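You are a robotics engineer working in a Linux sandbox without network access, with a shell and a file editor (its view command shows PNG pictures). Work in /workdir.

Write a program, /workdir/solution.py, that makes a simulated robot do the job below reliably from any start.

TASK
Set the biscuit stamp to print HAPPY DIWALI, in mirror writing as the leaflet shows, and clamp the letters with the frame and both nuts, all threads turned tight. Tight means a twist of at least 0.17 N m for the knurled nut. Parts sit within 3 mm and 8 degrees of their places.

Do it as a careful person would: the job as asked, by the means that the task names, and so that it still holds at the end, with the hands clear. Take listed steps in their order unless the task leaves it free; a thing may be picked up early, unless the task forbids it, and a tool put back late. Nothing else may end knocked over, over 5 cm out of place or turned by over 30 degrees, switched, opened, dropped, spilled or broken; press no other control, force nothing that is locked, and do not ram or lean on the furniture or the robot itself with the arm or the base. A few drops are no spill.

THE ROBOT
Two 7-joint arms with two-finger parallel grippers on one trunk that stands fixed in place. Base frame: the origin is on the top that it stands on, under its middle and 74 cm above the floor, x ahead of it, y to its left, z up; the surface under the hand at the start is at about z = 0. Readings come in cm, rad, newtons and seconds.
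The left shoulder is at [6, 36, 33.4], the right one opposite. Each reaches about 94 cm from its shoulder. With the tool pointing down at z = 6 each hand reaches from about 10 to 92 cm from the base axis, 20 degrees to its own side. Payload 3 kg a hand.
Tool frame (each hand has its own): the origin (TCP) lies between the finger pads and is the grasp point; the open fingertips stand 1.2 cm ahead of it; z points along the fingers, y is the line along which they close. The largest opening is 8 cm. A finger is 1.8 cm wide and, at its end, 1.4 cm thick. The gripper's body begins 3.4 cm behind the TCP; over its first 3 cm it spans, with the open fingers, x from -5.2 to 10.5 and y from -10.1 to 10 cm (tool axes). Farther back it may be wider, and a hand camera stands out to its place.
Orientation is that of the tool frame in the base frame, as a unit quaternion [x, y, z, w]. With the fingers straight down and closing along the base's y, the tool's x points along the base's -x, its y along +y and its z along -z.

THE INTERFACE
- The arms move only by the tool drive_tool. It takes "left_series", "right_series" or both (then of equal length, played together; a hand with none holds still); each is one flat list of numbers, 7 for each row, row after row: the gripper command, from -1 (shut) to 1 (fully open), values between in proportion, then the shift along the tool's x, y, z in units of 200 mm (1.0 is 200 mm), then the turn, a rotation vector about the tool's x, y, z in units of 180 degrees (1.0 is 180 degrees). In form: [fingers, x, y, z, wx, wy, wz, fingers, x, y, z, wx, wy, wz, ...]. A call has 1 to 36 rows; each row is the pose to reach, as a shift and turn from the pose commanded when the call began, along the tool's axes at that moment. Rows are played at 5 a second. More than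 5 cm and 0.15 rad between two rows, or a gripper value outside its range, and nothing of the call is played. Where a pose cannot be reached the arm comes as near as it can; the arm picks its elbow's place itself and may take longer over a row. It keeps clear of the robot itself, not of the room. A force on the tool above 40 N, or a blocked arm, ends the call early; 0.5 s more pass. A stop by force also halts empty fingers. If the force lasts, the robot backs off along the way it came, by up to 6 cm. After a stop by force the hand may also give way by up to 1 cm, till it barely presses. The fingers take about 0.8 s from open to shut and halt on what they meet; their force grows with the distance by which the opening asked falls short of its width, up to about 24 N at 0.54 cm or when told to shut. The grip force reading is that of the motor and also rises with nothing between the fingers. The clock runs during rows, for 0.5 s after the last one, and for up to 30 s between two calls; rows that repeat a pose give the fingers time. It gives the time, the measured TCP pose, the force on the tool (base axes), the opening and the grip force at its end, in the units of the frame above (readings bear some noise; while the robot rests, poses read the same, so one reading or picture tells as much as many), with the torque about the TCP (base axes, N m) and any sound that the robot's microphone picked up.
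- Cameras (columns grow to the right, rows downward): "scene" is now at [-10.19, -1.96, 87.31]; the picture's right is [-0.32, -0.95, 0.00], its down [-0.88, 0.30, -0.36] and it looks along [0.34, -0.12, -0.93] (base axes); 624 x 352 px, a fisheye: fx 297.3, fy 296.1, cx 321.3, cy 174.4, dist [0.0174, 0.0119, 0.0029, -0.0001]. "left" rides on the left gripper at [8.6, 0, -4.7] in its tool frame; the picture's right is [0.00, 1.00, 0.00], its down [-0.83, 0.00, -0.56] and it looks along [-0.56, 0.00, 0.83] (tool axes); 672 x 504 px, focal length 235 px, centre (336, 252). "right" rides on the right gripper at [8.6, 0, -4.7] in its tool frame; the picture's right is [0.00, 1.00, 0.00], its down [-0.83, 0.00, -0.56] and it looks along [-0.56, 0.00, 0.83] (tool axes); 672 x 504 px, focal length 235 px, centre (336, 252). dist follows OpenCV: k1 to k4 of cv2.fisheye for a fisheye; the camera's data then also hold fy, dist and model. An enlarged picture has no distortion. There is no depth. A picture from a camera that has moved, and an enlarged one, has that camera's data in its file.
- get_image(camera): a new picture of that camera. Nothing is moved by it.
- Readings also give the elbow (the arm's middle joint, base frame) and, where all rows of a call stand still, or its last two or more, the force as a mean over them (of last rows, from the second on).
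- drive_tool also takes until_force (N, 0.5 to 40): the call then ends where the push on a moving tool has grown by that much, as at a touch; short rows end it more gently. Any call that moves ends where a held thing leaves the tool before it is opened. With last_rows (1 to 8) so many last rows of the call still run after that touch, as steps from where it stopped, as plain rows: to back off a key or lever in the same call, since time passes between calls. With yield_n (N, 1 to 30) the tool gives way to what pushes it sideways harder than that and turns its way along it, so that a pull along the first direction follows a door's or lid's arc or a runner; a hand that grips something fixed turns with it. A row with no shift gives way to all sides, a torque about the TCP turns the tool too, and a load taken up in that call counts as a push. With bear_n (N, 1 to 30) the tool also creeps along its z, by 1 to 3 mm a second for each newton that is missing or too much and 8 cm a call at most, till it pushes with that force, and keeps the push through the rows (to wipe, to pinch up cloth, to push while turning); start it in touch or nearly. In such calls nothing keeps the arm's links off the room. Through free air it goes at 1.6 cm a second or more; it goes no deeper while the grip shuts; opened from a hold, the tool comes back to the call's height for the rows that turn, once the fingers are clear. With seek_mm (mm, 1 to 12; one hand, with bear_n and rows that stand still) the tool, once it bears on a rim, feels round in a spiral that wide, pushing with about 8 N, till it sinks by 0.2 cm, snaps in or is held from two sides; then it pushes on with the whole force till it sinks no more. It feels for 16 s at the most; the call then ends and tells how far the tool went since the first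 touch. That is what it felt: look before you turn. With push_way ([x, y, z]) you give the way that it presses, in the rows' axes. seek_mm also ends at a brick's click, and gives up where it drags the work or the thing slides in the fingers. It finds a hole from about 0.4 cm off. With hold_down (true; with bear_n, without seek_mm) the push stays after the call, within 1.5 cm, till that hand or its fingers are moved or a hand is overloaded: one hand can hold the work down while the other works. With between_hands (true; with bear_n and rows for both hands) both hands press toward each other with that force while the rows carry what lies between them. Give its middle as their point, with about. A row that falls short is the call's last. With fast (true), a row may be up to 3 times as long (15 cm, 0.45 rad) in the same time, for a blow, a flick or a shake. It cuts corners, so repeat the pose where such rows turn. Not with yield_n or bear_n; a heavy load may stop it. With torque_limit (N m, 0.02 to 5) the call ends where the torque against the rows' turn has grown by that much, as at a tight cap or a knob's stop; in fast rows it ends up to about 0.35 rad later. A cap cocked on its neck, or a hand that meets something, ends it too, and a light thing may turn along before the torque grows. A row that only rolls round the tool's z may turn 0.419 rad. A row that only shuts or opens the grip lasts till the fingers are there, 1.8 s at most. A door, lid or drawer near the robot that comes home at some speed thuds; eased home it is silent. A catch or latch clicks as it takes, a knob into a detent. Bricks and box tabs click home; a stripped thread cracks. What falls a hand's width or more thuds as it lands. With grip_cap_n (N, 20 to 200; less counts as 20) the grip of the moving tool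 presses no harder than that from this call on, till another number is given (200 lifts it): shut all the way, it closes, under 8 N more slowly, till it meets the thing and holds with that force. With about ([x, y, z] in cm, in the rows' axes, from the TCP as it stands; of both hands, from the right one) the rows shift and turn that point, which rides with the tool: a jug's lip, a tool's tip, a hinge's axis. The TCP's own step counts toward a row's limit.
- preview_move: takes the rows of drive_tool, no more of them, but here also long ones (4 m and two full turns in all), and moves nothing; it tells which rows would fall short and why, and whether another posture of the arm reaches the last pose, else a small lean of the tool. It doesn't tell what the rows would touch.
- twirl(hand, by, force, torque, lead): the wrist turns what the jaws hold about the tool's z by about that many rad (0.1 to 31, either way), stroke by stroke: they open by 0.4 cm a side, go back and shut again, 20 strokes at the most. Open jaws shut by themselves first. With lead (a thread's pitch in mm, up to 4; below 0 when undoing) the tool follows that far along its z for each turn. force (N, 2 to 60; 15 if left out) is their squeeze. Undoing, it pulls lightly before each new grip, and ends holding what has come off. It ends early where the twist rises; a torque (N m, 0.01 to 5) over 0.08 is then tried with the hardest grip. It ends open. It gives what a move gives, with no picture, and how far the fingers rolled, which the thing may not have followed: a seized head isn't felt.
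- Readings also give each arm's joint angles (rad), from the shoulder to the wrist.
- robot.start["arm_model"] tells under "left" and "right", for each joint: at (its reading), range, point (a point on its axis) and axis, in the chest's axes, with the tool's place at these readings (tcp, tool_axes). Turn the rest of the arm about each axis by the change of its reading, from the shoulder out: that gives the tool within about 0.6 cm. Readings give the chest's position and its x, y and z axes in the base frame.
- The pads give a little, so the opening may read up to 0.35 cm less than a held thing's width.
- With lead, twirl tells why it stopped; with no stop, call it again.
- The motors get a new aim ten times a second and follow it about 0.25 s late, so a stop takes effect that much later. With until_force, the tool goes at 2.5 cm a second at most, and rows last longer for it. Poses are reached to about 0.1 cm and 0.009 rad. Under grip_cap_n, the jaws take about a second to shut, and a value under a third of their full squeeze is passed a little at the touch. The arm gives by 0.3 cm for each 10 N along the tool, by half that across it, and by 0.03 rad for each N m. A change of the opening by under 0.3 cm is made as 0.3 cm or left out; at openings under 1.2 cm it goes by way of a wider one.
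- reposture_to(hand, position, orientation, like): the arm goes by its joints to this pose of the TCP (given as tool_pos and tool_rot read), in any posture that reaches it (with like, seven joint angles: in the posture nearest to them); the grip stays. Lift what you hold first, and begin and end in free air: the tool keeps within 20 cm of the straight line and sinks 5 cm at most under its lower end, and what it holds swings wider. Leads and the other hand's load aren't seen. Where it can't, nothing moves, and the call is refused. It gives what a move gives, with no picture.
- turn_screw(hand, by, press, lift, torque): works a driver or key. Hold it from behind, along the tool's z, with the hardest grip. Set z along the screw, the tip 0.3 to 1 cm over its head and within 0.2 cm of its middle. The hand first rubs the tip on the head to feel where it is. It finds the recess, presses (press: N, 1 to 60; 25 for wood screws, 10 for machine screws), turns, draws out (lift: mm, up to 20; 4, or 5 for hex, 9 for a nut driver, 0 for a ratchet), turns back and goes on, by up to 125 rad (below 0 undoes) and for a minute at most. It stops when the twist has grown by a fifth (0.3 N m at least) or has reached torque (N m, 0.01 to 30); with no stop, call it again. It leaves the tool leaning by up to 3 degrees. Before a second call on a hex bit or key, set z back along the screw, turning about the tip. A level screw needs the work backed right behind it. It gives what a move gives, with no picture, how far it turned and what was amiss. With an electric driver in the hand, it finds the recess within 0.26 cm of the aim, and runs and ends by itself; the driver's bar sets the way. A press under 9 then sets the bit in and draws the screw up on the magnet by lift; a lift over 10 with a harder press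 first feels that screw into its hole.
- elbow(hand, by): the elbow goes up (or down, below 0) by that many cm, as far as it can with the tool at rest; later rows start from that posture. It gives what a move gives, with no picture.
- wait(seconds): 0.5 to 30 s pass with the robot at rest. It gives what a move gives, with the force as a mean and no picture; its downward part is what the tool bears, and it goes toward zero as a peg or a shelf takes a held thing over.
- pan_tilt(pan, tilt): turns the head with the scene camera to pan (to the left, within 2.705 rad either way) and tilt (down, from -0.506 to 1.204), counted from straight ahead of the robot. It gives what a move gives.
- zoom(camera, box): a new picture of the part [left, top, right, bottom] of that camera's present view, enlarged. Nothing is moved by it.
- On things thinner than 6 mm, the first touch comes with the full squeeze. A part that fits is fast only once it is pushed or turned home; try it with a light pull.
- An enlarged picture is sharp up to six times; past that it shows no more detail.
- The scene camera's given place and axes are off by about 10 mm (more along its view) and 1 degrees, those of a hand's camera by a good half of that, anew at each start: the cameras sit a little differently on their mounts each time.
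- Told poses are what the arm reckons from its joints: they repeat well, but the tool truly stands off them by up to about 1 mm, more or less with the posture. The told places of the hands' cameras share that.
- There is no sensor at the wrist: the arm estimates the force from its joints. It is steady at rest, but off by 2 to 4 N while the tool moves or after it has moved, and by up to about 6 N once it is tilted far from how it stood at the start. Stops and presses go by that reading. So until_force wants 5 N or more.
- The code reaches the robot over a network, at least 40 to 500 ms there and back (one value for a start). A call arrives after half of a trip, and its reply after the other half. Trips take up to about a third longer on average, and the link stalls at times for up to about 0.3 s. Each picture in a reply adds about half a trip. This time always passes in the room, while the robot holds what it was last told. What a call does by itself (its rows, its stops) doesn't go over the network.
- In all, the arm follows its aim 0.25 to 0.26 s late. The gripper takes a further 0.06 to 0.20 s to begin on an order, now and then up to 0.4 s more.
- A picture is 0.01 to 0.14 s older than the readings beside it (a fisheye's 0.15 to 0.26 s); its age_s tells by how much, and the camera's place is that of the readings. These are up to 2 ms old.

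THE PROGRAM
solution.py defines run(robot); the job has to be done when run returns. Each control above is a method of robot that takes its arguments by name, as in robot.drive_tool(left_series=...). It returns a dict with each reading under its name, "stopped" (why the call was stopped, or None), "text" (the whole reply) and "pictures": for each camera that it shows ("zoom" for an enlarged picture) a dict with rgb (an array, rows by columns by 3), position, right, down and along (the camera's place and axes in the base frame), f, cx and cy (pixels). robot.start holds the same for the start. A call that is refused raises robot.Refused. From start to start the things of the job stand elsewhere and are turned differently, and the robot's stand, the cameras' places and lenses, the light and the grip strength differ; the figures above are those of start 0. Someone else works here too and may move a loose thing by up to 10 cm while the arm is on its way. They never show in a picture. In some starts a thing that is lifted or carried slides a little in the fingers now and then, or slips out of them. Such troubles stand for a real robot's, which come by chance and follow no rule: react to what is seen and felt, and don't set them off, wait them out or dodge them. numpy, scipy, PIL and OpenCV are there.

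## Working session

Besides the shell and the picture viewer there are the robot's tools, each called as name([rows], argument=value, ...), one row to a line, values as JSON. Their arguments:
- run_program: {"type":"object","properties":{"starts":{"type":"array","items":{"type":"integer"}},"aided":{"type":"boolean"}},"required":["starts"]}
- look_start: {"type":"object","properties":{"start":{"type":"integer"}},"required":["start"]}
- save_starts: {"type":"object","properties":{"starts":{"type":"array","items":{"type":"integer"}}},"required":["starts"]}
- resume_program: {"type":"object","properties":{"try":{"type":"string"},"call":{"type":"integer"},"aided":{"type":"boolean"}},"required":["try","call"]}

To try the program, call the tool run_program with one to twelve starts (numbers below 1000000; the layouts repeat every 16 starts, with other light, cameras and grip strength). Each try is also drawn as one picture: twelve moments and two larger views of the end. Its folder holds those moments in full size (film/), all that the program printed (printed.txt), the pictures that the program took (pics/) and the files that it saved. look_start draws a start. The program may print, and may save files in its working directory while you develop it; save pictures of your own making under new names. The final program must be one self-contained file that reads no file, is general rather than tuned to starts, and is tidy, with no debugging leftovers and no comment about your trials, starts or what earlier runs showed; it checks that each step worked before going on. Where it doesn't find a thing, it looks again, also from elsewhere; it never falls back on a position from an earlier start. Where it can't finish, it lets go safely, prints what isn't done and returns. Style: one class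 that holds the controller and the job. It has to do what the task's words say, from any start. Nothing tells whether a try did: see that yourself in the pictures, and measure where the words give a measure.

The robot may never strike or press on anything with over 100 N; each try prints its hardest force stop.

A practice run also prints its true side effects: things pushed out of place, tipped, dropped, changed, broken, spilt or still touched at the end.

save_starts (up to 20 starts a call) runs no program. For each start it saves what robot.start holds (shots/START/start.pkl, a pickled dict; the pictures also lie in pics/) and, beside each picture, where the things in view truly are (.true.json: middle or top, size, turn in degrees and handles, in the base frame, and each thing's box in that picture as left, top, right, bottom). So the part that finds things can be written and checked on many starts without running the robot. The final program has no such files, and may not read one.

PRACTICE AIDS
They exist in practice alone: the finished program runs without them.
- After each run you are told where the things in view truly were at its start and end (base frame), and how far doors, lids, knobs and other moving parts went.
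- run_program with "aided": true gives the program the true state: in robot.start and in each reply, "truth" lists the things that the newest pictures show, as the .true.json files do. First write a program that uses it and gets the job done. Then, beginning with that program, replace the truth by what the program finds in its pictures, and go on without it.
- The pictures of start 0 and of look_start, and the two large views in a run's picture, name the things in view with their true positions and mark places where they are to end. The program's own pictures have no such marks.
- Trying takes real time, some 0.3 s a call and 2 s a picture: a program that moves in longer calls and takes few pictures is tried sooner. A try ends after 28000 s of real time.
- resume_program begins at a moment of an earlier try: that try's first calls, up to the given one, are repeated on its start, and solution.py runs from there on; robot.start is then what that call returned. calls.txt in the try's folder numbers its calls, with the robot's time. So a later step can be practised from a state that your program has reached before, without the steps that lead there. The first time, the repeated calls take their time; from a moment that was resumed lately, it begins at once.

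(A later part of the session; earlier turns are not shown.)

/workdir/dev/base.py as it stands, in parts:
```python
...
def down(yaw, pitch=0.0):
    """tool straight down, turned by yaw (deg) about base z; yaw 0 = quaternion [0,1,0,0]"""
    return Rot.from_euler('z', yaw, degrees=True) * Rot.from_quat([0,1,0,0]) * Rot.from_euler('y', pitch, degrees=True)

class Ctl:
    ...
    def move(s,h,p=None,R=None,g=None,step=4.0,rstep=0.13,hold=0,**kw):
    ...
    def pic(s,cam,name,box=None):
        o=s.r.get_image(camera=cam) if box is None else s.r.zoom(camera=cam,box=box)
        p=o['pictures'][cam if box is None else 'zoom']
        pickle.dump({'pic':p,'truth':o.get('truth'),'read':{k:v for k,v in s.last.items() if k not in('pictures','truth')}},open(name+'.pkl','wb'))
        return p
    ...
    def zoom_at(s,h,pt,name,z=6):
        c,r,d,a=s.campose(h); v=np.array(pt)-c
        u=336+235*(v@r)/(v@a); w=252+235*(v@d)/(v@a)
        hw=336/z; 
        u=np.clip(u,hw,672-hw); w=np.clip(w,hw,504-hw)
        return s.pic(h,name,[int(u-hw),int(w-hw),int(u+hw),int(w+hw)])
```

run_program(starts=[0], aided=true)

```text
start 0: the program ran to its end; ended at 36 s after 37 calls; force stops 0; side effects: none; picture: runs/003_start0/film.png
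truly, at the start (base frame, cm): stamp block middle [38.3, -1.8, 1.9], turned -90.0 degrees; letter h tile middle [37.4, 29.3, 1.6], turned -90.0 degrees; letter a tile middle [49.2, 2.1, 1.2], turned -8.0 degrees; letter p tile middle [30.5, 22.1, 1.6], turned -21.0 degrees; letter y tile middle [36.0, -21.6, 1.6], turned -90.0 degrees; letter d tile middle [26.2, -4.2, 1.2], turned 49.0 degrees; letter i tile middle [47.0, 28.2, 1.6], turned 136.0 degrees; letter a tile middle [37.4, 24.1, 1.6], turned -90.0 degrees; letter l tile middle [25.0, -38.0, 1.2], turned -32.0 degrees; letter i tile middle [48.3, 7.8, 1.2], turned 30.0 degrees; teal frame middle [23.9, -27.5, 1.7], turned -1.0 degrees; knurled nut middle [44.1, -29.2, 0.9], turned -140.0 degrees; letter e tile middle [43.6, 29.3, 1.6], turned -90.0 degrees; stamp leaflet middle [62.1, -1.2, 13.3], turned -89.0 degrees; letter tray middle [37.4, 24.1, 0.7], turned -90.0 degrees; frame tray middle [38.8, -23.8, 0.8], turned -90.0 degrees
truly, at the end (base frame, cm): stamp block middle [38.3, -1.8, 1.9], turned -90.0 degrees; letter h tile middle [37.4, 29.3, 1.6], turned -90.0 degrees; letter a tile middle [49.2, 2.1, 1.2], turned -8.0 degrees; letter p tile middle [30.5, 22.1, 1.6], turned -21.0 degrees; letter y tile middle [36.0, -21.6, 1.6], turned -90.0 degrees; letter i tile middle [47.0, 28.2, 1.6], turned 136.0 degrees; letter w tile middle [23.0, -15.3, 1.2], turned 172.0 degrees; letter a tile middle [37.4, 24.1, 1.6], turned -90.0 degrees; letter l tile middle [25.0, -38.0, 1.2], turned -32.0 degrees; letter i tile middle [48.3, 7.8, 1.2], turned 30.0 degrees; teal frame middle [23.9, -27.5, 1.7], turned -1.0 degrees; knurled nut middle [44.1, -29.2, 0.9], turned -140.0 degrees; knurled nut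 middle [35.0, -30.1, 0.9], turned -152.0 degrees; letter t tile middle [36.0, -26.0, 1.6], turned -90.0 degrees; letter e tile middle [43.6, 29.3, 1.6], turned -90.0 degrees; frame tray middle [38.8, -23.8, 0.8], turned -90.0 degrees
left -> [40. 35. 30.] at [39.95 35.01 29.94] rot err 0.0066 F [-1.6, 0.0, 1.5] w 7.99 stop None pics [] t 3.0
right -> [ 40. -30.  30.] at [ 39.94 -30.03  30.03] rot err 0.0063 F [-3.2, 3.0, -0.1] w 7.99 stop None pics [] t 4.6
right -> [36. -2. 24.] at [35.93 -1.98 24.  ] rot err 0.002 F [-1.4, 1.4, 0.2] w 7.99 stop None pics [] t 7.4
right -> [44.  -1.8 14. ] at [43.98 -1.81 13.99] rot err 0.0006 F [-3.5, 3.0, 1.5] w 7.99 stop None pics [] t 9.2
right -> [36.  -1.8  8. ] at [35.97 -1.78  7.99] rot err 0.0028 F [-1.3, 2.7, 1.2] w 7.99 stop None pics [] t 11.2
right -> [26.2 -4.2  8. ] at [26.15 -4.22  8.03] rot err 0.0045 F [-0.7, 3.9, 1.7] w 7.99 stop None pics [] t 12.9
right -> [26.2 -4.2  4. ] at [26.19 -4.17  4.03] rot err 0.0038 F [-2.5, 2.1, 2.3] w 7.99 stop None pics [] t 14.9
right -> [26.2 -4.2  4. ] at [26.19 -4.17  4.01] rot err 0.0021 F [-1.3, 1.1, 0.2] w 7.99 stop None pics [] t 18.3
right -> [26.2 -4.2 10. ] at [26.15 -4.2  10.02] rot err 0.0032 F [-2.4, 2.8, -1.3] w 7.99 stop None pics [] t 19.5
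right -> [30.2 -4.2  8. ] at [30.13 -4.14  7.99] rot err 0.0065 F [-3.3, 2.2, 0.4] w 7.99 stop None pics [] t 21.6
right -> [ 30.  -27.5  14. ] at [ 30.02 -26.56  13.76] rot err 0.0128 F [-0.8, 1.8, 1.8] w 7.99 stop None pics [] t 25.6
right -> [ 23.9 -24.    8. ] at [ 29.92 -26.44  13.58] rot err 1.5349 F [-0.8, -0.3, 1.2] w 7.99 stop None pics [] t 26.6
right -> [ 23.9 -24.   14. ] at [ 30.04 -26.51  19.56] rot err 1.5369 F [-2.1, 3.9, -1.1] w 7.99 stop None pics [] t 30.2
right -> [ 44.1 -29.2  14. ] at [ 29.55 -28.57  19.59] rot err 1.5313 F [-3.8, 3.9, 1.4] w 7.99 stop None pics [] t 31.1
right -> [ 44.1 -29.2   5. ] at [ 29.55 -28.56  19.59] rot err 1.5313 F [-3.9, 3.9, 1.4] w 7.99 stop None pics [] t 31.9
right -> [ 44.1 -29.2   5. ] at [ 29.55 -28.56  19.58] rot err 1.5313 F [-4.0, 3.8, 1.4] w 0.0 stop None pics [] t 34.9
right -> [ 44.1 -29.2  15. ] at [ 29.61 -28.57  29.6 ] rot err 1.5313 F [-1.7, 5.4, 1.4] w 0.0 stop None pics [] t 36.3
```

```bash
cd /workdir/runs/003_start0; cat > /workdir/dev/mont.py <<'E'
import sys,pickle,numpy as np
from PIL import Image,ImageDraw
def load(n):
    if n.endswith('.png') or n.endswith('.jpg'): return Image.open(n).convert('RGB')
    return Image.fromarray(pickle.load(open(n+'.pkl','rb'))['pic']['rgb'])
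out=sys.argv[1]; cols=int(sys.argv[2]); ims=[load(n) for n in sys.argv[3:]]
w=max(i.width for i in ims); h=max(i.height for i in ims)
W=Image.new('RGB',(w*cols,h*((len(ims)+cols-1)//cols)))
for k,i in enumerate(ims):
    ImageDraw.Draw(i).text((3,3),sys.argv[3+k][-30:],fill=(255,255,0))
    W.paste(i,((k%cols)*w,(k//cols)*h))
W.save(out)
E
python3 -c "
import pickle
for n in ['leaf3','b0','b3','d0','d1','d2','f0','f1','n0']:
    d=pickle.load(open(n+'.pkl','rb')); print(n,d['read']['right_joint angles'],d['read']['right_elbow'],d['pic']['rgb'].shape,d['pic']['f'])
    if n in('f0','f1','n0'): print(d['read']['text'][-400:])
"
python3 ../../dev/mont.py /tmp/a.png 2 leaf1 leaf2 leaf3 leaf4; python3 ../../dev/mont.py /tmp/b.png 2 b0 b1 b3 b4;  python3 ../../dev/mont.py /tmp/c.png 2 d0 d1 d2 f0
```

```text
leaf3 [0.354, -0.169, 0.497, 2.499, 0.112, 0.796, 0.766] [6.39, -31.71, 65.8] (504, 672, 3) 705.1
b0 [0.274, 0.346, 0.407, 2.149, 0.101, 0.953, 0.606] [22.32, -28.0, 60.6] (504, 672, 3) 317.6
b3 [0.513, 0.265, 0.3, 2.538, -0.227, 0.358, 1.016] [18.6, -26.11, 61.8] (504, 672, 3) 264.4
d0 [0.559, 0.286, 0.312, 2.733, -0.572, 0.161, 0.567] [18.58, -25.09, 61.53] (504, 672, 3) 705.1
d1 [0.93, 0.26, 0.052, 2.761, -0.089, 0.12, 1.785] [15.3, -22.9, 61.8] (504, 672, 3) 705.1
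d2 [0.672, 0.209, 0.18, 2.555, 0.382, 0.648, 0.515] [16.41, -25.8, 62.59] (504, 672, 3) 1057.7
f0 [-0.592, -1.346, 1.45, 3.033, 1.417, 1.368, -0.482] [-14.8, -12.1, 41.4] (504, 672, 3) 317.6
3, 1.417, 1.368, -0.482]
right_elbow: [-14.8, -12.1, 41.4]
right hand out of reach, approached as far as the arm can: row 7 (row 7: joint 4 at its end (1 is at the shoulder); short by 1.0 cm and 0.017 rad)
right joints allow a turn about the tool's z of: [1.222, -3.142]
chest position: [0.01, -0.0, 33.42]
chest axes: [[1.0, 0.0, 0.0], [0.0, 1.0, 0.0], [0.0, 0.0, 1.0]]
head pan, tilt: [-0.002, 1.1]
f1 [-0.597, -1.421, 1.482, 3.032, 1.457, 1.442, -0.522] [-15.11, -11.67, 38.79] (504, 672, 3) 264.4
 3.032, 1.457, 1.442, -0.522]
right_elbow: [-15.11, -11.67, 38.79]
right hand out of reach, approached as far as the arm can: row 1 (row 1: the arm would meet the robot's body; short by 0.5 cm and 0.087 rad)
right joints allow a turn about the tool's z of: [0.0, -3.142]
chest position: [0.01, -0.0, 33.42]
chest axes: [[1.0, 0.0, 0.0], [0.0, 1.0, 0.0], [0.0, 0.0, 1.0]]
head pan, tilt: [-0.002, 1.1]
n0 [-0.646, -1.541, 1.215, 3.032, 1.21, 1.595, 0.99] [-14.5, -10.9, 37.21] (504, 672, 3) 1057.7
 1.215, 3.032, 1.21, 1.595, 0.99]
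right_elbow: [-14.5, -10.9, 37.21]
right hand out of reach, approached as far as the arm can: row 1 (row 1: the arm would meet the robot's body; short by 3.0 cm and 0.0 rad)
right joints allow a turn about the tool's z of: [0.0, -4.538]
chest position: [0.01, -0.0, 33.42]
chest axes: [[1.0, 0.0, 0.0], [0.0, 1.0, 0.0], [0.0, 0.0, 1.0]]
head pan, tilt: [-0.002, 1.1]
```

View /tmp/a.png

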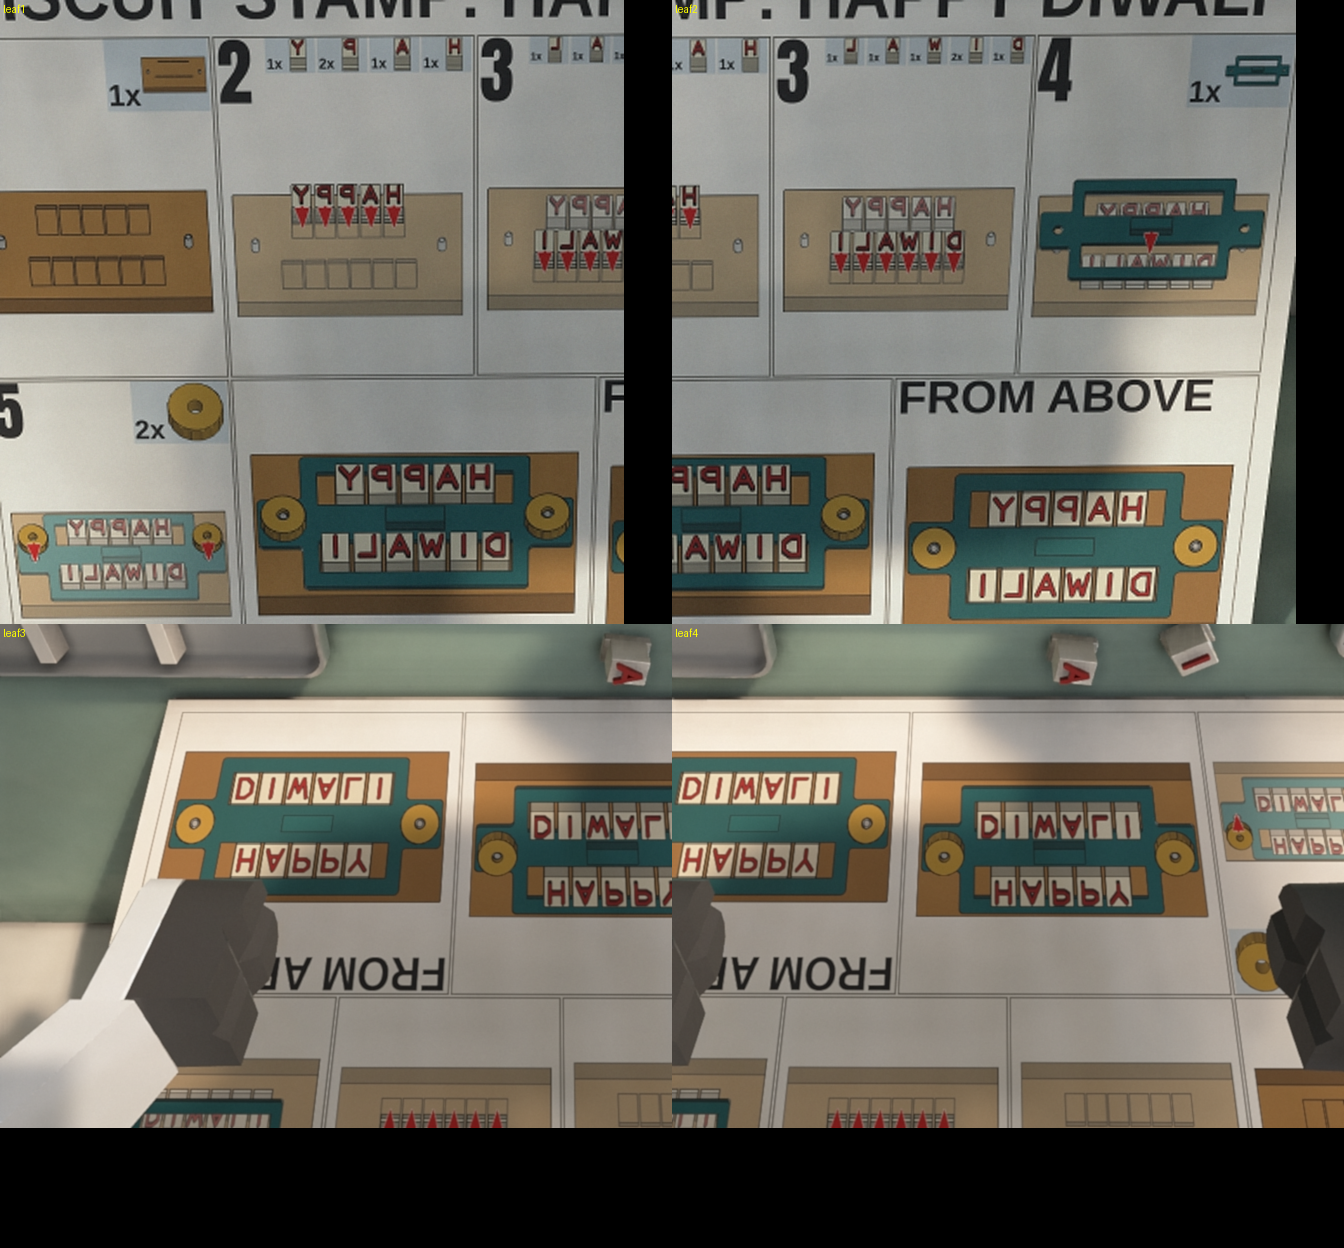

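View /tmp/b.png

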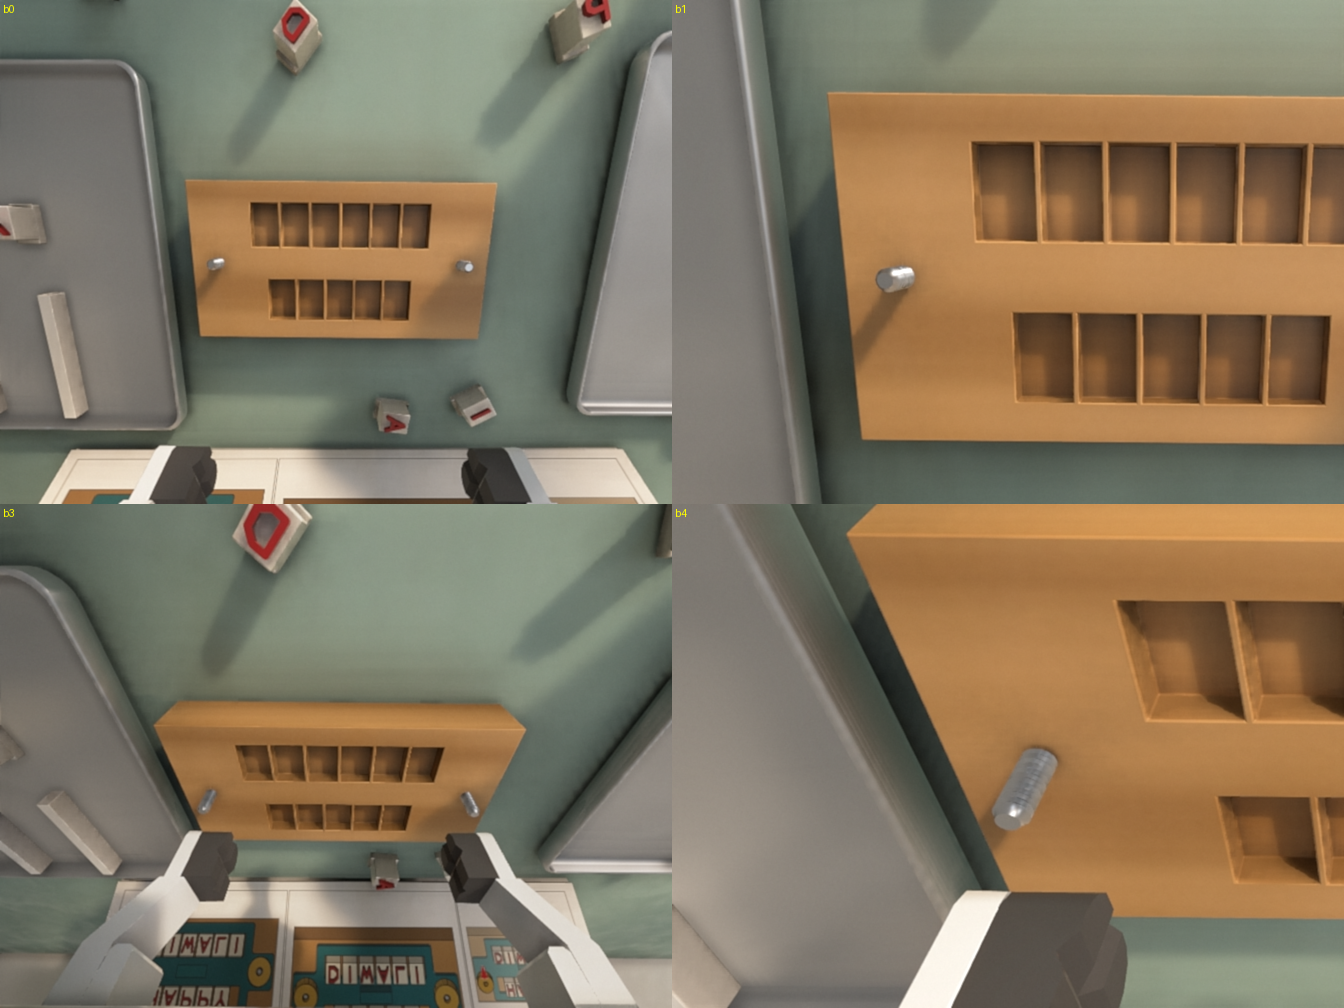

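View /tmp/c.png

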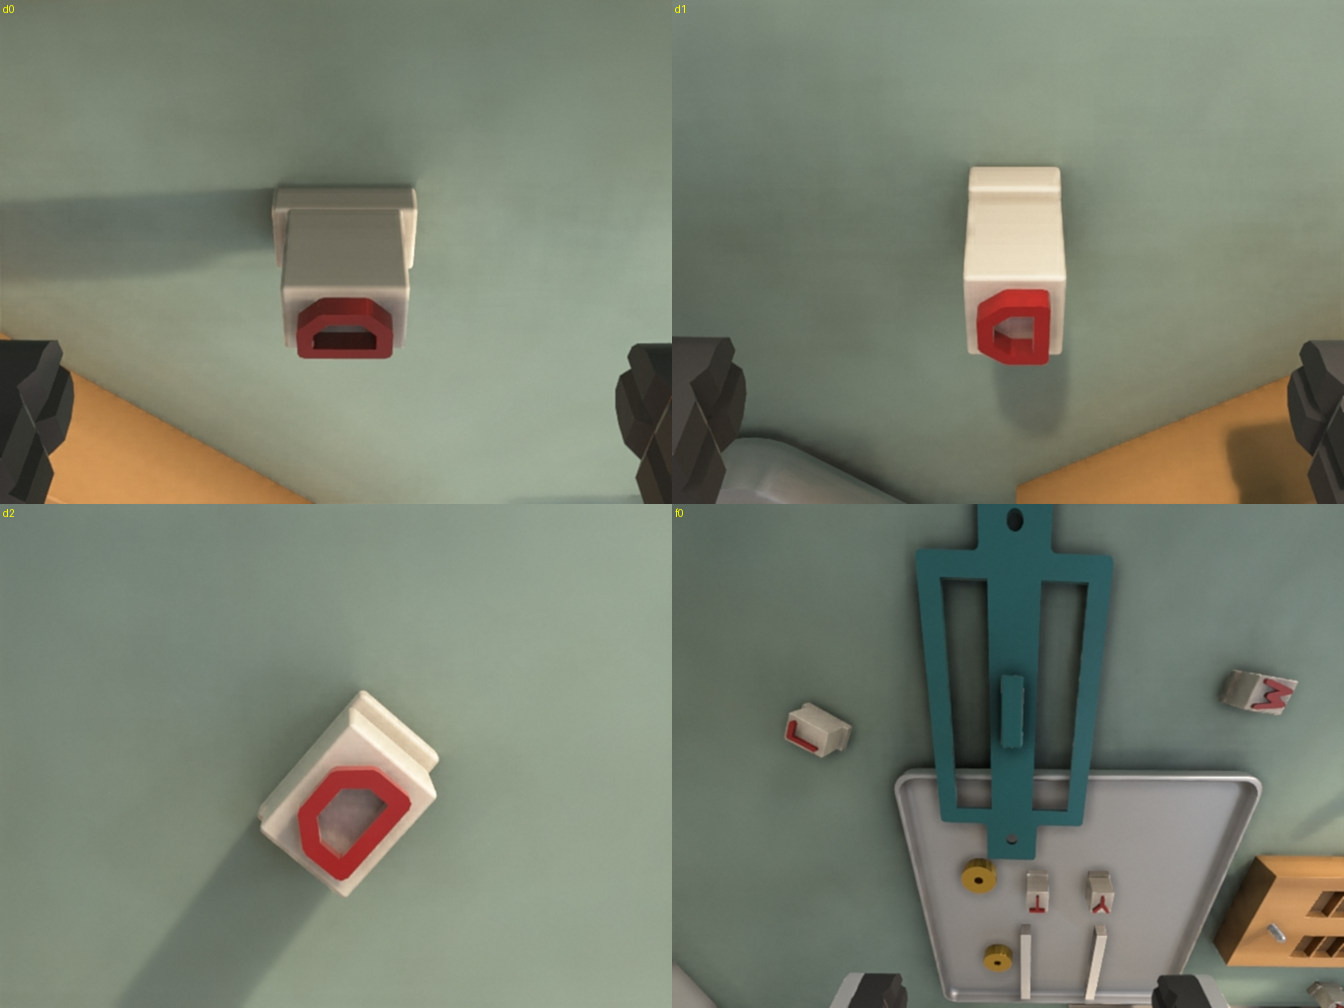

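```bash
cd /workdir; python3 - <<'E'
import pickle,numpy as np,cv2
st=pickle.load(open('shots/0/start.pkl','rb'))
print(st['arm_model']['right']['range'])
for s in range(16):
    st=pickle.load(open(f'shots/{s}/start.pkl','rb'))
    print(s,[ (c,st['pictures'][c]['f'],st['pictures'][c]['cx'],st['pictures'][c]['cy']) for c in('left','right','scene')], st['arm_model']['left']['point'][0], st['pictures']['scene']['position'], st['left_gripper_width'])
d=pickle.load(open('runs/003_start0/b0.pkl','rb'))
im=d['pic']['rgb']
src=np.float32([[186.3,180.5],[496.8,183.5],[478,338.5],[200.8,335.8]])
S=70
dst=np.float32([[0,0],[17.6,0],[17.6,9.2],[0,9.2]])*S+50
H=cv2.getPerspectiveTransform(src,dst)
w=cv2.warpPerspective(im,H,(int(17.6*S)+100,int(9.2*S)+100),flags=cv2.INTER_CUBIC)
cv2.imwrite('/tmp/a.png',w[...,::-1])
g=w.astype(float).sum(2)
def peaks(v,off):
    dv=np.gradient(cv2.GaussianBlur(v.reshape(-1,1),(0,0),1.5).ravel())
    out=[]
    for i in range(1,len(dv)-1):
        a=abs(dv)
        if a[i]>4 and a[i]>=a[i-1] and a[i]>a[i+1]: out.append((round((i-50)/S-off,3),int(dv[i])))
    return out
print(peaks(g[50+int(1.8*S):50+int(2.8*S)].mean(0),8.8))
print(peaks(g[50+int(6.4*S):50+int(7.4*S)].mean(0),8.8))
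print(peaks(g[:,50+int(8.0*S):50+int(8.4*S)].mean(1),4.6))
E
```

```text
[[-2.86234, 2.86234], [-1.72788, 1.72788], [-2.86234, 2.86234], [0.10472, 3.03687], [-2.86234, 2.86234], [-0.57596, 3.12414], [-3.64774, 2.07694]]
0 [('left', 235.0, 336.0, 252.0), ('right', 235.0, 336.0, 252.0), ('scene', 297.3, 321.3, 174.4)] [6.0, 36.0, 0.0] [-10.19  -1.96  87.31] 7.99
1 [('left', 235.0, 336.0, 252.0), ('right', 235.0, 336.0, 252.0), ('scene', 297.3, 321.3, 174.4)] [6.0, 36.0, 0.0] [-8.69  0.6  88.26] 8.0
2 [('left', 235.0, 336.0, 252.0), ('right', 235.0, 336.0, 252.0), ('scene', 297.3, 321.3, 174.4)] [6.0, 36.0, 0.0] [-8.99 -2.63 88.41] 8.0
3 [('left', 235.0, 336.0, 252.0), ('right', 235.0, 336.0, 252.0), ('scene', 297.3, 321.3, 174.4)] [6.0, 36.0, 0.0] [-6.68 -0.24 90.75] 7.99
4 [('left', 235.0, 336.0, 252.0), ('right', 235.0, 336.0, 252.0), ('scene', 297.3, 321.3, 174.4)] [6.0, 36.0, 0.0] [-9.59  2.33 87.83] 8.01
5 [('left', 235.0, 336.0, 252.0), ('right', 235.0, 336.0, 252.0), ('scene', 297.3, 321.3, 174.4)] [6.0, 36.0, 0.0] [-9.89  0.54 87.31] 8.0
6 [('left', 235.0, 336.0, 252.0), ('right', 235.0, 336.0, 252.0), ('scene', 297.3, 321.3, 174.4)] [6.0, 36.0, 0.0] [-10.52   2.74  87.31] 7.99
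7 [('left', 235.0, 336.0, 252.0), ('right', 235.0, 336.0, 252.0), ('scene', 297.3, 321.3, 174.4)] [6.0, 36.0, 0.0] [-9.47 -1.47 87.72] 8.0
8 [('left', 235.0, 336.0, 252.0), ('right', 235.0, 336.0, 252.0), ('scene', 297.3, 321.3, 174.4)] [6.0, 36.0, 0.0] [-7.17 -3.55 91.08] 7.99
9 [('left', 235.0, 336.0, 252.0), ('right', 235.0, 336.0, 252.0), ('scene', 297.3, 321.3, 174.4)] [6.0, 36.0, 0.0] [-10.21   2.05  87.31] 8.0
10 [('left', 235.0, 336.0, 252.0), ('right', 235.0, 336.0, 252.0), ('scene', 297.3, 321.3, 174.4)] [6.0, 36.0, 0.0] [-7.09  2.   90.43] 8.0
11 [('left', 235.0, 336.0, 252.0), ('right', 235.0, 336.0, 252.0), ('scene', 297.3, 321.3, 174.4)] [6.0, 36.0, 0.0] [-9.34  1.82 87.89] 8.0
12 [('left', 235.0, 336.0, 252.0), ('right', 235.0, 336.0, 252.0), ('scene', 297.3, 321.3, 174.4)] [6.0, 36.0, 0.0] [-8.94 -2.03 88.27] 8.01
13 [('left', 235.0, 336.0, 252.0), ('right', 235.0, 336.0, 252.0), ('scene', 297.3, 321.3, 174.4)] [6.0, 36.0, 0.0] [-10.61  -2.94  87.31] 7.99
14 [('left', 235.0, 336.0, 252.0), ('right', 235.0, 336.0, 252.0), ('scene', 297.3, 321.3, 174.4)] [6.0, 36.0, 0.0] [-7.93 -3.44 89.89] 8.02
15 [('left', 235.0, 336.0, 252.0), ('right', 235.0, 336.0, 252.0), ('scene', 297.3, 321.3, 174.4)] [6.0, 36.0, 0.0] [-6.89 -2.19 90.82] 8.0
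[(-8.886, 21), (-5.3, -16), (-5.1, -6), (-3.657, 21), (-3.514, -14), (-3.357, -4), (-1.9, 24), (-1.7, -12), (-0.271, -4), (-0.114, 30), (0.057, -29), (1.5, -6), (1.643, 31), (1.8, -23), (3.243, -10), (3.4, 34), (3.557, -24), (4.957, -9), (5.171, 32), (8.786, -14)]
[(-8.871, 17), (-4.471, 5), (-4.243, -14), (-3.529, -4), (-2.757, 27), (-2.586, -19), (-1.014, 27), (-0.829, -18), (0.743, 19), (0.914, -14), (2.371, -7), (2.514, 24), (2.686, -11), (4.114, -10), (4.271, 29), (8.771, -5)]
[(-4.657, 9), (-3.486, -27), (-3.357, 6), (-0.986, 39), (-0.871, -8), (0.914, -24), (3.429, 20), (3.543, -6), (4.6, -19)]
```

View /tmp/a.png

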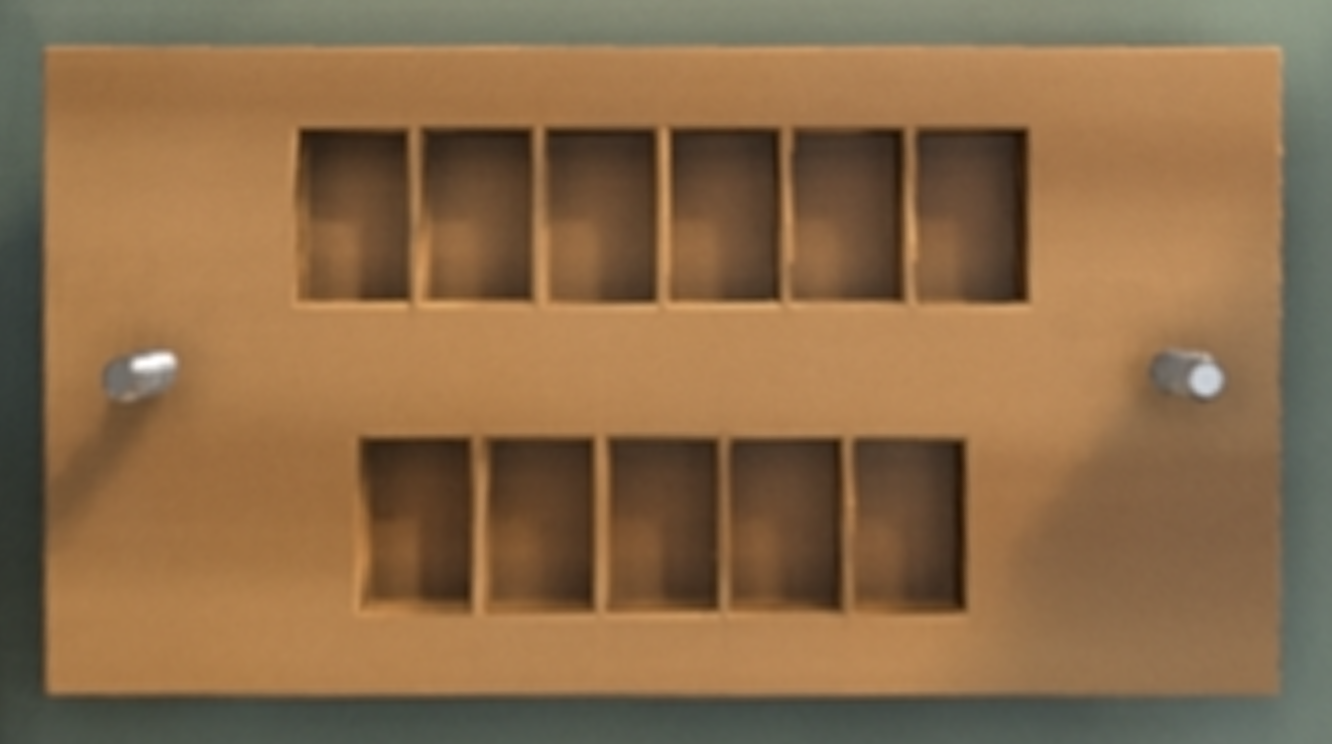

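```bash
cd /workdir; cat > dev/kin.py <<'E'
import numpy as np
from scipy.spatial.transform import Rotation as Rot
def rodr(a,t):
    K=np.array([[0,-a[2],a[1]],[a[2],0,-a[0]],[-a[1],a[0],0]])
    return np.eye(3)+np.sin(t)*K+(1-np.cos(t))*K@K
class Arm:
    def __init__(s,start,h):
        m=start['arm_model'][h]; c=np.array(start['chest position'])
        s.q0=np.array(m['at']); s.rng=np.array(m['range']); s.pt=np.array(m['point'])+c
        s.ax=np.array(m['axis']); s.ax/=np.linalg.norm(s.ax,axis=1)[:,None]
        s.tcp=np.array(m['tcp'])+c; s.R0=Rot.from_matrix(np.array(m['tool_axes']).T).as_matrix()
    def fk(s,q):
        R=np.eye(3); t=np.zeros(3); P=[];A=[]
        for i in range(7):
            p=R@s.pt[i]+t; a=R@s.ax[i]; P.append(p);A.append(a)
            Q=rodr(a,q[i]-s.q0[i]); R=Q@R; t=Q@(t-p)+p
        return R@s.tcp+t,R@s.R0,np.array(P),np.array(A)
    def ik(s,p,R,q,it=60,margin=0.03):
        q=np.array(q,float)
        for k in range(it):
            x,M,P,A=s.fk(q)
            e=np.r_[(p-x)/30,Rot.from_matrix(R@M.T).as_rotvec()]
            if np.linalg.norm(e)<1e-3: return q
            J=np.r_[np.cross(A,x-P).T/30,A.T]
            free=np.ones(7)
            for _ in range(3):
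                Jf=J*free
                dq=Jf.T@np.linalg.solve(Jf@Jf.T+1e-3*np.eye(6),e)
                dq*=min(1,0.4/max(abs(dq).max(),1e-9))
                bad=((q+dq<s.rng[:,0]+margin)|(q+dq>s.rng[:,1]-margin))&(free>0)&((q<=s.rng[:,0]+margin+1e-6)|(q>=s.rng[:,1]-margin-1e-6))
                if not bad.any(): break
                free[bad]=0
            q=np.clip(q+dq,s.rng[:,0]+margin,s.rng[:,1]-margin)
        return None
E
python3 - <<'E'
import pickle,numpy as np,cv2,sys
sys.path.insert(0,'dev')
from kin import *
def fish(p,P):
    v=P-p['position']; c=np.stack([v@p['right'],v@p['down'],v@p['along']],-1)
    r=np.hypot(c[...,0],c[...,1]); th=np.arctan2(r,c[...,2]); k=p['dist']
    td=th*(1+k[0]*th**2+k[1]*th**4+k[2]*th**6+k[3]*th**8)
    return p['cx']+p['f']*td*c[...,0]/r,p['cy']+p['fy']*td*c[...,1]/r
ims=[]
for s in [0,1,2,5,9,12,13,14]:
    p=pickle.load(open(f'shots/{s}/start.pkl','rb'))['pictures']['scene']
    X,Y=np.meshgrid(np.arange(90,-20,-1/3),np.arange(80,-80,-1/3),indexing='ij')
    u,v=fish(p,np.stack([X,Y,0*X],-1))
    im=cv2.remap(p['rgb'],u.astype('f4'),v.astype('f4'),cv2.INTER_LINEAR)
    for y in (-70,-60,-50): cv2.line(im,((80-y)*3,0),((80-y)*3,330),(255,0,0),1)
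    for x in (60,70,80): cv2.line(im,(0,(90-x)*3),(480,(90-x)*3),(255,0,0),1)
    cv2.putText(im,str(s),(5,20),0,0.7,(255,255,0),2)
    ims.append(im)
cv2.imwrite('/tmp/a.png',np.vstack([np.hstack(ims[:4]),np.hstack(ims[4:])])[...,::-1])
st=pickle.load(open('shots/0/start.pkl','rb'))
a=Arm(st,'right')
for n in ['leaf3','b0','b3','d0','d1','d2','f0','f1','n0']:
    d=pickle.load(open('runs/003_start0/'+n+'.pkl','rb'))['read']
    x,M,P,A=a.fk(d['right_joint angles']); print(np.round(x-d['right_tool_pos'],2),(Rot.from_matrix(M).inv()*Rot.from_quat(d['right_tool_rot'])).magnitude(),P[3]-d['right_elbow'])
E
```

```text
[0.01 0.03 0.03] 0.0010703256962499505 [-0.02156395  0.04060385 -0.00774355]
[-0.06  0.03 -0.  ] 0.003248020678114139 [-0.01175743 -0.02357255 -0.02147536]
[0.01 0.   0.02] 0.001413750985356117 [0.05419945 0.03425109 0.05359824]
[ 0.01 -0.04  0.  ] 0.0020986338975974485 [ 0.03337849 -0.0351948  -0.00786187]
[0.02 0.02 0.03] 0.0023166633978632454 [-0.01668746  0.05615857  0.04079736]
[-0.    0.01  0.05] 0.002368288558532297 [ 0.02679248 -0.01416747  0.05943385]
[ 0.04 -0.02  0.06] 0.0010882792062074107 [ 0.00482272 -0.03104078  0.03659362]
[ 0.02 -0.03  0.02] 0.001163108751266159 [-0.00809933 -0.02305804  0.07271874]
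[0.02 0.02 0.02] 0.002422446107305245 [0.01576579 0.04494566 0.02742796]
```

View /tmp/a.png

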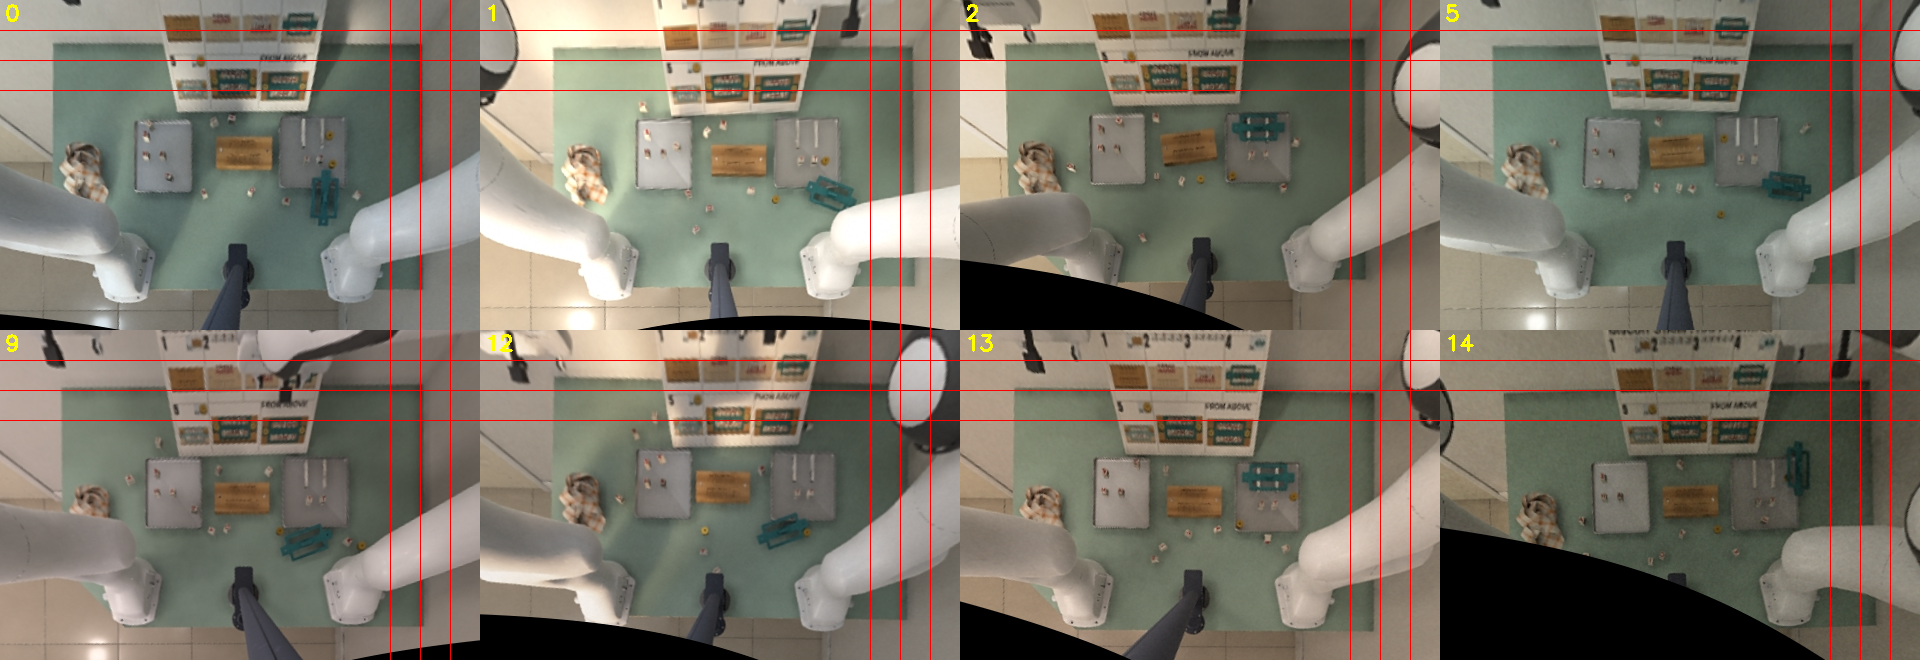

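```bash
cd /workdir; cat >> dev/base.py <<'E'
    def repo(s,h,p,R,like=None):
        kw={} if like is None else {'like':[float(x) for x in like]}
        try:
            s.last=s.r.reposture_to(hand=h,position=[float(x) for x in p],orientation=[float(x) for x in R.as_quat()],**kw)
        except s.r.Refused as e:
            print('REFUSED',h,p,e); return False
        s.cmd[h]=(np.array(p,float),R)
        print('repo',h,p,'at',s.last[h+'_tool_pos'],s.last[h+'_joint angles'],'t',s.last['time_s'],s.last['stopped'])
        return True
    def scene_at(s,pt,name,half=52):
        p=s.scn; v=np.array(pt)-p['position']; c=np.array([v@p['right'],v@p['down'],v@p['along']])
        r=np.hypot(c[0],c[1]); th=np.arctan2(r,c[2]); k=p['dist']
        td=th*(1+k[0]*th**2+k[1]*th**4+k[2]*th**6+k[3]*th**8)
        u,w=p['cx']+p['f']*td*c[0]/r,p['cy']+p['fy']*td*c[1]/r
        return s.pic('scene',name,[int(u-half),int(w-half),int(u+half),int(w+half)])
def frame_of(x,z):
    z=np.array(z,float); z/=np.linalg.norm(z); x=np.array(x,float); x-=z*(x@z); x/=np.linalg.norm(x)
    return Rot.from_matrix(np.c_[x,np.cross(z,x),z])
E
cat dev/base.py > solution.py; cat >> solution.py <<'E'
def run(robot):
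    c=Ctl(robot)
    o=robot.pan_tilt(pan=0,tilt=1.1)
    c.move('left',[45,40,35])
    c.move('right',[45,-20,30])
    c.scn=c.pic('scene','s')
    o=robot.preview_move(right_series=[1,1.0,0,0.5,0,0,0, 1,1.6,-0.5,1.3,0,0,0]); print(o['text'],list(o))
    # frame
    c.move('right',[46,-18.8,14],down(0,20))
    c.zoom_at('right',[44.8,-18.8,2],'f0',z=1.8)
    c.move('right',[44.8,-18.8,6],down(0,0))
    c.zoom_at('right',[44.8,-18.8,2],'f1',z=1.3)
    c.zoom_at('right',[44.8,-18.8,2.5],'f2',z=5)
    c.zoom_at('right',[44.8,-11.6,2],'f3',z=5)
    c.move('right',[42,-15,8],down(0,0))
    c.move('right',[42,-15,8],down(-90,0))
    c.zoom_at('right',[44.8,-18.8,2.5],'f4',z=2)
    c.move('right',[29.6,-10.3,8],down(0,0))
    c.move('right',[29.6,-10.3,3.5],down(0,0))
    c.zoom_at('right',[29.6,-10.3,1],'n0',z=6)
    c.move('right',[36,-10.3,6],down(0,10))
    c.zoom_at('right',[29.6,-10.3,1],'n1',z=6)
    c.move('right',[38,-10.3,25],down(0,0))
    P=np.array([35,0,30.]); v=P-c.scn['position']; v/=np.linalg.norm(v)
    up=np.cross(v,[0,1,0]); up*=np.sign(up[0])
    R=frame_of(-v,[0,1,0])
    if c.repo('right',P,R): c.scene_at(P+[0,-10,0],'h0',half=70); c.scene_at(P+[0,-2,0],'h0z',half=30)
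    R=frame_of(-up,[0,1,0])
    if c.repo('right',P,R): c.scene_at(P+[0,-10,0],'h1',half=70); c.scene_at(P+[0,-2,0],'h1z',half=30)
    # fingers with other camera
    P=np.array([36,0,20.])
    R=frame_of([0,0,-1],[0,1,0])
    R=frame_of([0,0,1],[0,1,0])
    c.repo('right',P,R)
    c.move('right',g=-0.4,hold=5)
    c.move('left',[36,22,35],down(0,0))
    c.move('left',[36,14,30],down(90,0)*Rot.identity())
    c.move('left',[36,14,30],down(-90,0)*Rot.identity())
    c.move('left',[36,11,30],down(90,0)*Rot.identity())
    c.move('left',[36,8,28],down(90,0)*Rot.identity())
    c.pic('left','l0')
    c.zoom_at('left',P,'l1',z=5)
E
```

```text
(no output)
```

run_program(starts=[2], aided=true)

```text
start 2: the program crashed; ended at 7 s after 9 calls; force stops 0; side effects: none; picture: runs/004_start2/film.png
truly, at the start (base frame, cm): stamp block middle [38.8, 4.1, 1.9], turned -83.0 degrees; letter h tile middle [38.8, 32.9, 1.6], turned -90.0 degrees; letter a tile middle [47.3, 26.7, 1.6], turned -26.0 degrees; letter p tile middle [49.0, 14.8, 1.2], turned 173.0 degrees; letter p tile middle [9.6, 19.8, 1.2], turned -71.0 degrees; letter d tile middle [33.0, 43.0, 1.2], turned 168.0 degrees; letter i tile middle [28.0, 6.4, 1.2], turned -117.0 degrees; letter a tile middle [38.8, 27.7, 1.6], turned -90.0 degrees; letter l tile middle [40.1, -31.3, 1.2], turned -6.0 degrees; letter i tile middle [29.4, 14.7, 1.2], turned 93.0 degrees; teal frame middle [44.8, -18.8, 2.3], turned -90.0 degrees; knurled nut middle [28.7, 0.3, 0.5], turned 0.0 degrees; knurled nut middle [29.6, -10.3, 0.9], turned 57.0 degrees; stamp leaflet middle [63.3, 8.2, 13.3], turned -90.0 degrees; letter e tile middle [45.0, 32.9, 1.6], turned -90.0 degrees; letter tray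 middle [38.8, 27.7, 0.7], turned -90.0 degrees
truly, at the end (base frame, cm): stamp block middle [38.8, 4.1, 1.9], turned -83.0 degrees; letter h tile middle [38.8, 32.9, 1.6], turned -90.0 degrees; letter a tile middle [47.3, 26.7, 1.6], turned -26.0 degrees; letter p tile middle [49.0, 14.8, 1.2], turned 173.0 degrees; letter p tile middle [9.6, 19.8, 1.2], turned -71.0 degrees; letter y tile middle [36.0, -16.6, 1.6], turned -90.0 degrees; letter d tile middle [33.0, 43.0, 1.2], turned 168.0 degrees; letter w tile middle [25.3, -26.9, 1.2], turned -73.0 degrees; letter a tile middle [38.8, 27.7, 1.6], turned -90.0 degrees; letter l tile middle [40.1, -31.3, 1.2], turned -6.0 degrees; letter i tile middle [29.4, 14.7, 1.2], turned 93.0 degrees; teal frame middle [44.8, -18.8, 2.3], turned -90.0 degrees; knurled nut middle [29.6, -10.3, 0.9], turned 57.0 degrees; frame tray middle [38.8, -18.8, 0.8], turned -90.0 degrees; letter t tile middle [36.0, -21.0, 1.6], turned -90.0 degrees; stamp leaflet middle [63.3, 8.2, 13.3], turned -90.0 degrees
left -> [45. 40. 35.] at [44.98 39.99 34.96] rot err 0.002 F [-0.6, -0.3, -1.8] w 8.0 stop None pics [] t 2.1
right -> [ 45. -20.  30.] at [ 44.98 -20.02  29.99] rot err 0.0028 F [0.6, 0.0, 0.6] w 8.0 stop None pics [] t 3.7
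right hand would fall short: row 2 (row 2: joint 2, 4 at its end (1 is at the shoulder); short by 21.9 cm and 0.0 rad; no clear posture reaches the last pose from here) ['stopped', 'text', 'right hand would fall short', 'truth', 'pictures']
right -> [ 46.  -18.8  14. ] at [ 45.95 -18.8   14.03] rot err 0.0041 F [-0.6, -0.7, 1.2] w 8.0 stop None pics [] t 5.6
right -> [ 44.8 -18.8   6. ] at [ 44.81 -18.74   6.05] rot err 0.0045 F [0.9, -0.5, 1.5] w 8.0 stop None pics [] t 7.1
Traceback (most recent call last):
  File "solution.py", line 84, in run
    c.zoom_at('right',[44.8,-18.8,2],'f1',z=1.3)
    ~~~~~~~~~^^^^^^^^^^^^^^^^^^^^^^^^^^^^^^^^^^^
  File "solution.py", line 54, in zoom_at
    return s.pic(h,name,[int(u-hw),int(w-hw),int(u+hw),int(w+hw)])
           ~~~~~^^^^^^^^^^^^^^^^^^^^^^^^^^^^^^^^^^^^^^^^^^^^^^^^^^
  File "solution.py", line 41, in pic
    o=s.r.get_image(camera=cam) if box is None else s.r.zoom(camera=cam,box=box)
                                                    ~~~~~~~~^^^^^^^^^^^^^^^^^^^^
Refused: -12 is not a number from 0 to 504
```

```bash
cd /workdir/runs/004_start2; head -c 5000 printed.txt;  python3 ../../dev/mont.py /tmp/a.png 3 f0 f1 f2 f3 f4 n0; python3 ../../dev/mont.py /tmp/b.png 3 h0 h0z h1 h1z l0 l1
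```

```text
left -> [45. 40. 35.] at [44.98 39.99 34.96] rot err 0.002 F [-0.6, -0.3, -1.8] w 8.0 stop None pics [] t 2.1
right -> [ 45. -20.  30.] at [ 44.98 -20.02  29.99] rot err 0.0028 F [0.6, 0.0, 0.6] w 8.0 stop None pics [] t 3.7
right hand would fall short: row 2 (row 2: joint 2, 4 at its end (1 is at the shoulder); short by 21.9 cm and 0.0 rad; no clear posture reaches the last pose from here) ['stopped', 'text', 'right hand would fall short', 'truth', 'pictures']
right -> [ 46.  -18.8  14. ] at [ 45.95 -18.8   14.03] rot err 0.0041 F [-0.6, -0.7, 1.2] w 8.0 stop None pics [] t 5.6
right -> [ 44.8 -18.8   6. ] at [ 44.81 -18.74   6.05] rot err 0.0045 F [0.9, -0.5, 1.5] w 8.0 stop None pics [] t 7.1
Traceback (most recent call last):
  File "solution.py", line 84, in run
    c.zoom_at('right',[44.8,-18.8,2],'f1',z=1.3)
    ~~~~~~~~~^^^^^^^^^^^^^^^^^^^^^^^^^^^^^^^^^^^
  File "solution.py", line 54, in zoom_at
    return s.pic(h,name,[int(u-hw),int(w-hw),int(u+hw),int(w+hw)])
           ~~~~~^^^^^^^^^^^^^^^^^^^^^^^^^^^^^^^^^^^^^^^^^^^^^^^^^^
  File "solution.py", line 41, in pic
    o=s.r.get_image(camera=cam) if box is None else s.r.zoom(camera=cam,box=box)
                                                    ~~~~~~~~^^^^^^^^^^^^^^^^^^^^
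Refused: -12 is not a number from 0 to 504Traceback (most recent call last):
  File "/workdir/runs/004_start2/../../dev/mont.py", line 6, in <module>
    out=sys.argv[1]; cols=int(sys.argv[2]); ims=[load(n) for n in sys.argv[3:]]
                                                 ~~~~^^^
  File "/workdir/runs/004_start2/../../dev/mont.py", line 5, in load
    return Image.fromarray(pickle.load(open(n+'.pkl','rb'))['pic']['rgb'])
                                       ~~~~^^^^^^^^^^^^^^^
FileNotFoundError: [Errno 2] No such file or directory: 'f1.pkl'
Traceback (most recent call last):
  File "/workdir/runs/004_start2/../../dev/mont.py", line 6, in <module>
    out=sys.argv[1]; cols=int(sys.argv[2]); ims=[load(n) for n in sys.argv[3:]]
                                                 ~~~~^^^
  File "/workdir/runs/004_start2/../../dev/mont.py", line 5, in load
    return Image.fromarray(pickle.load(open(n+'.pkl','rb'))['pic']['rgb'])
                                       ~~~~^^^^^^^^^^^^^^^
FileNotFoundError: [Errno 2] No such file or directory: 'h0.pkl'
```

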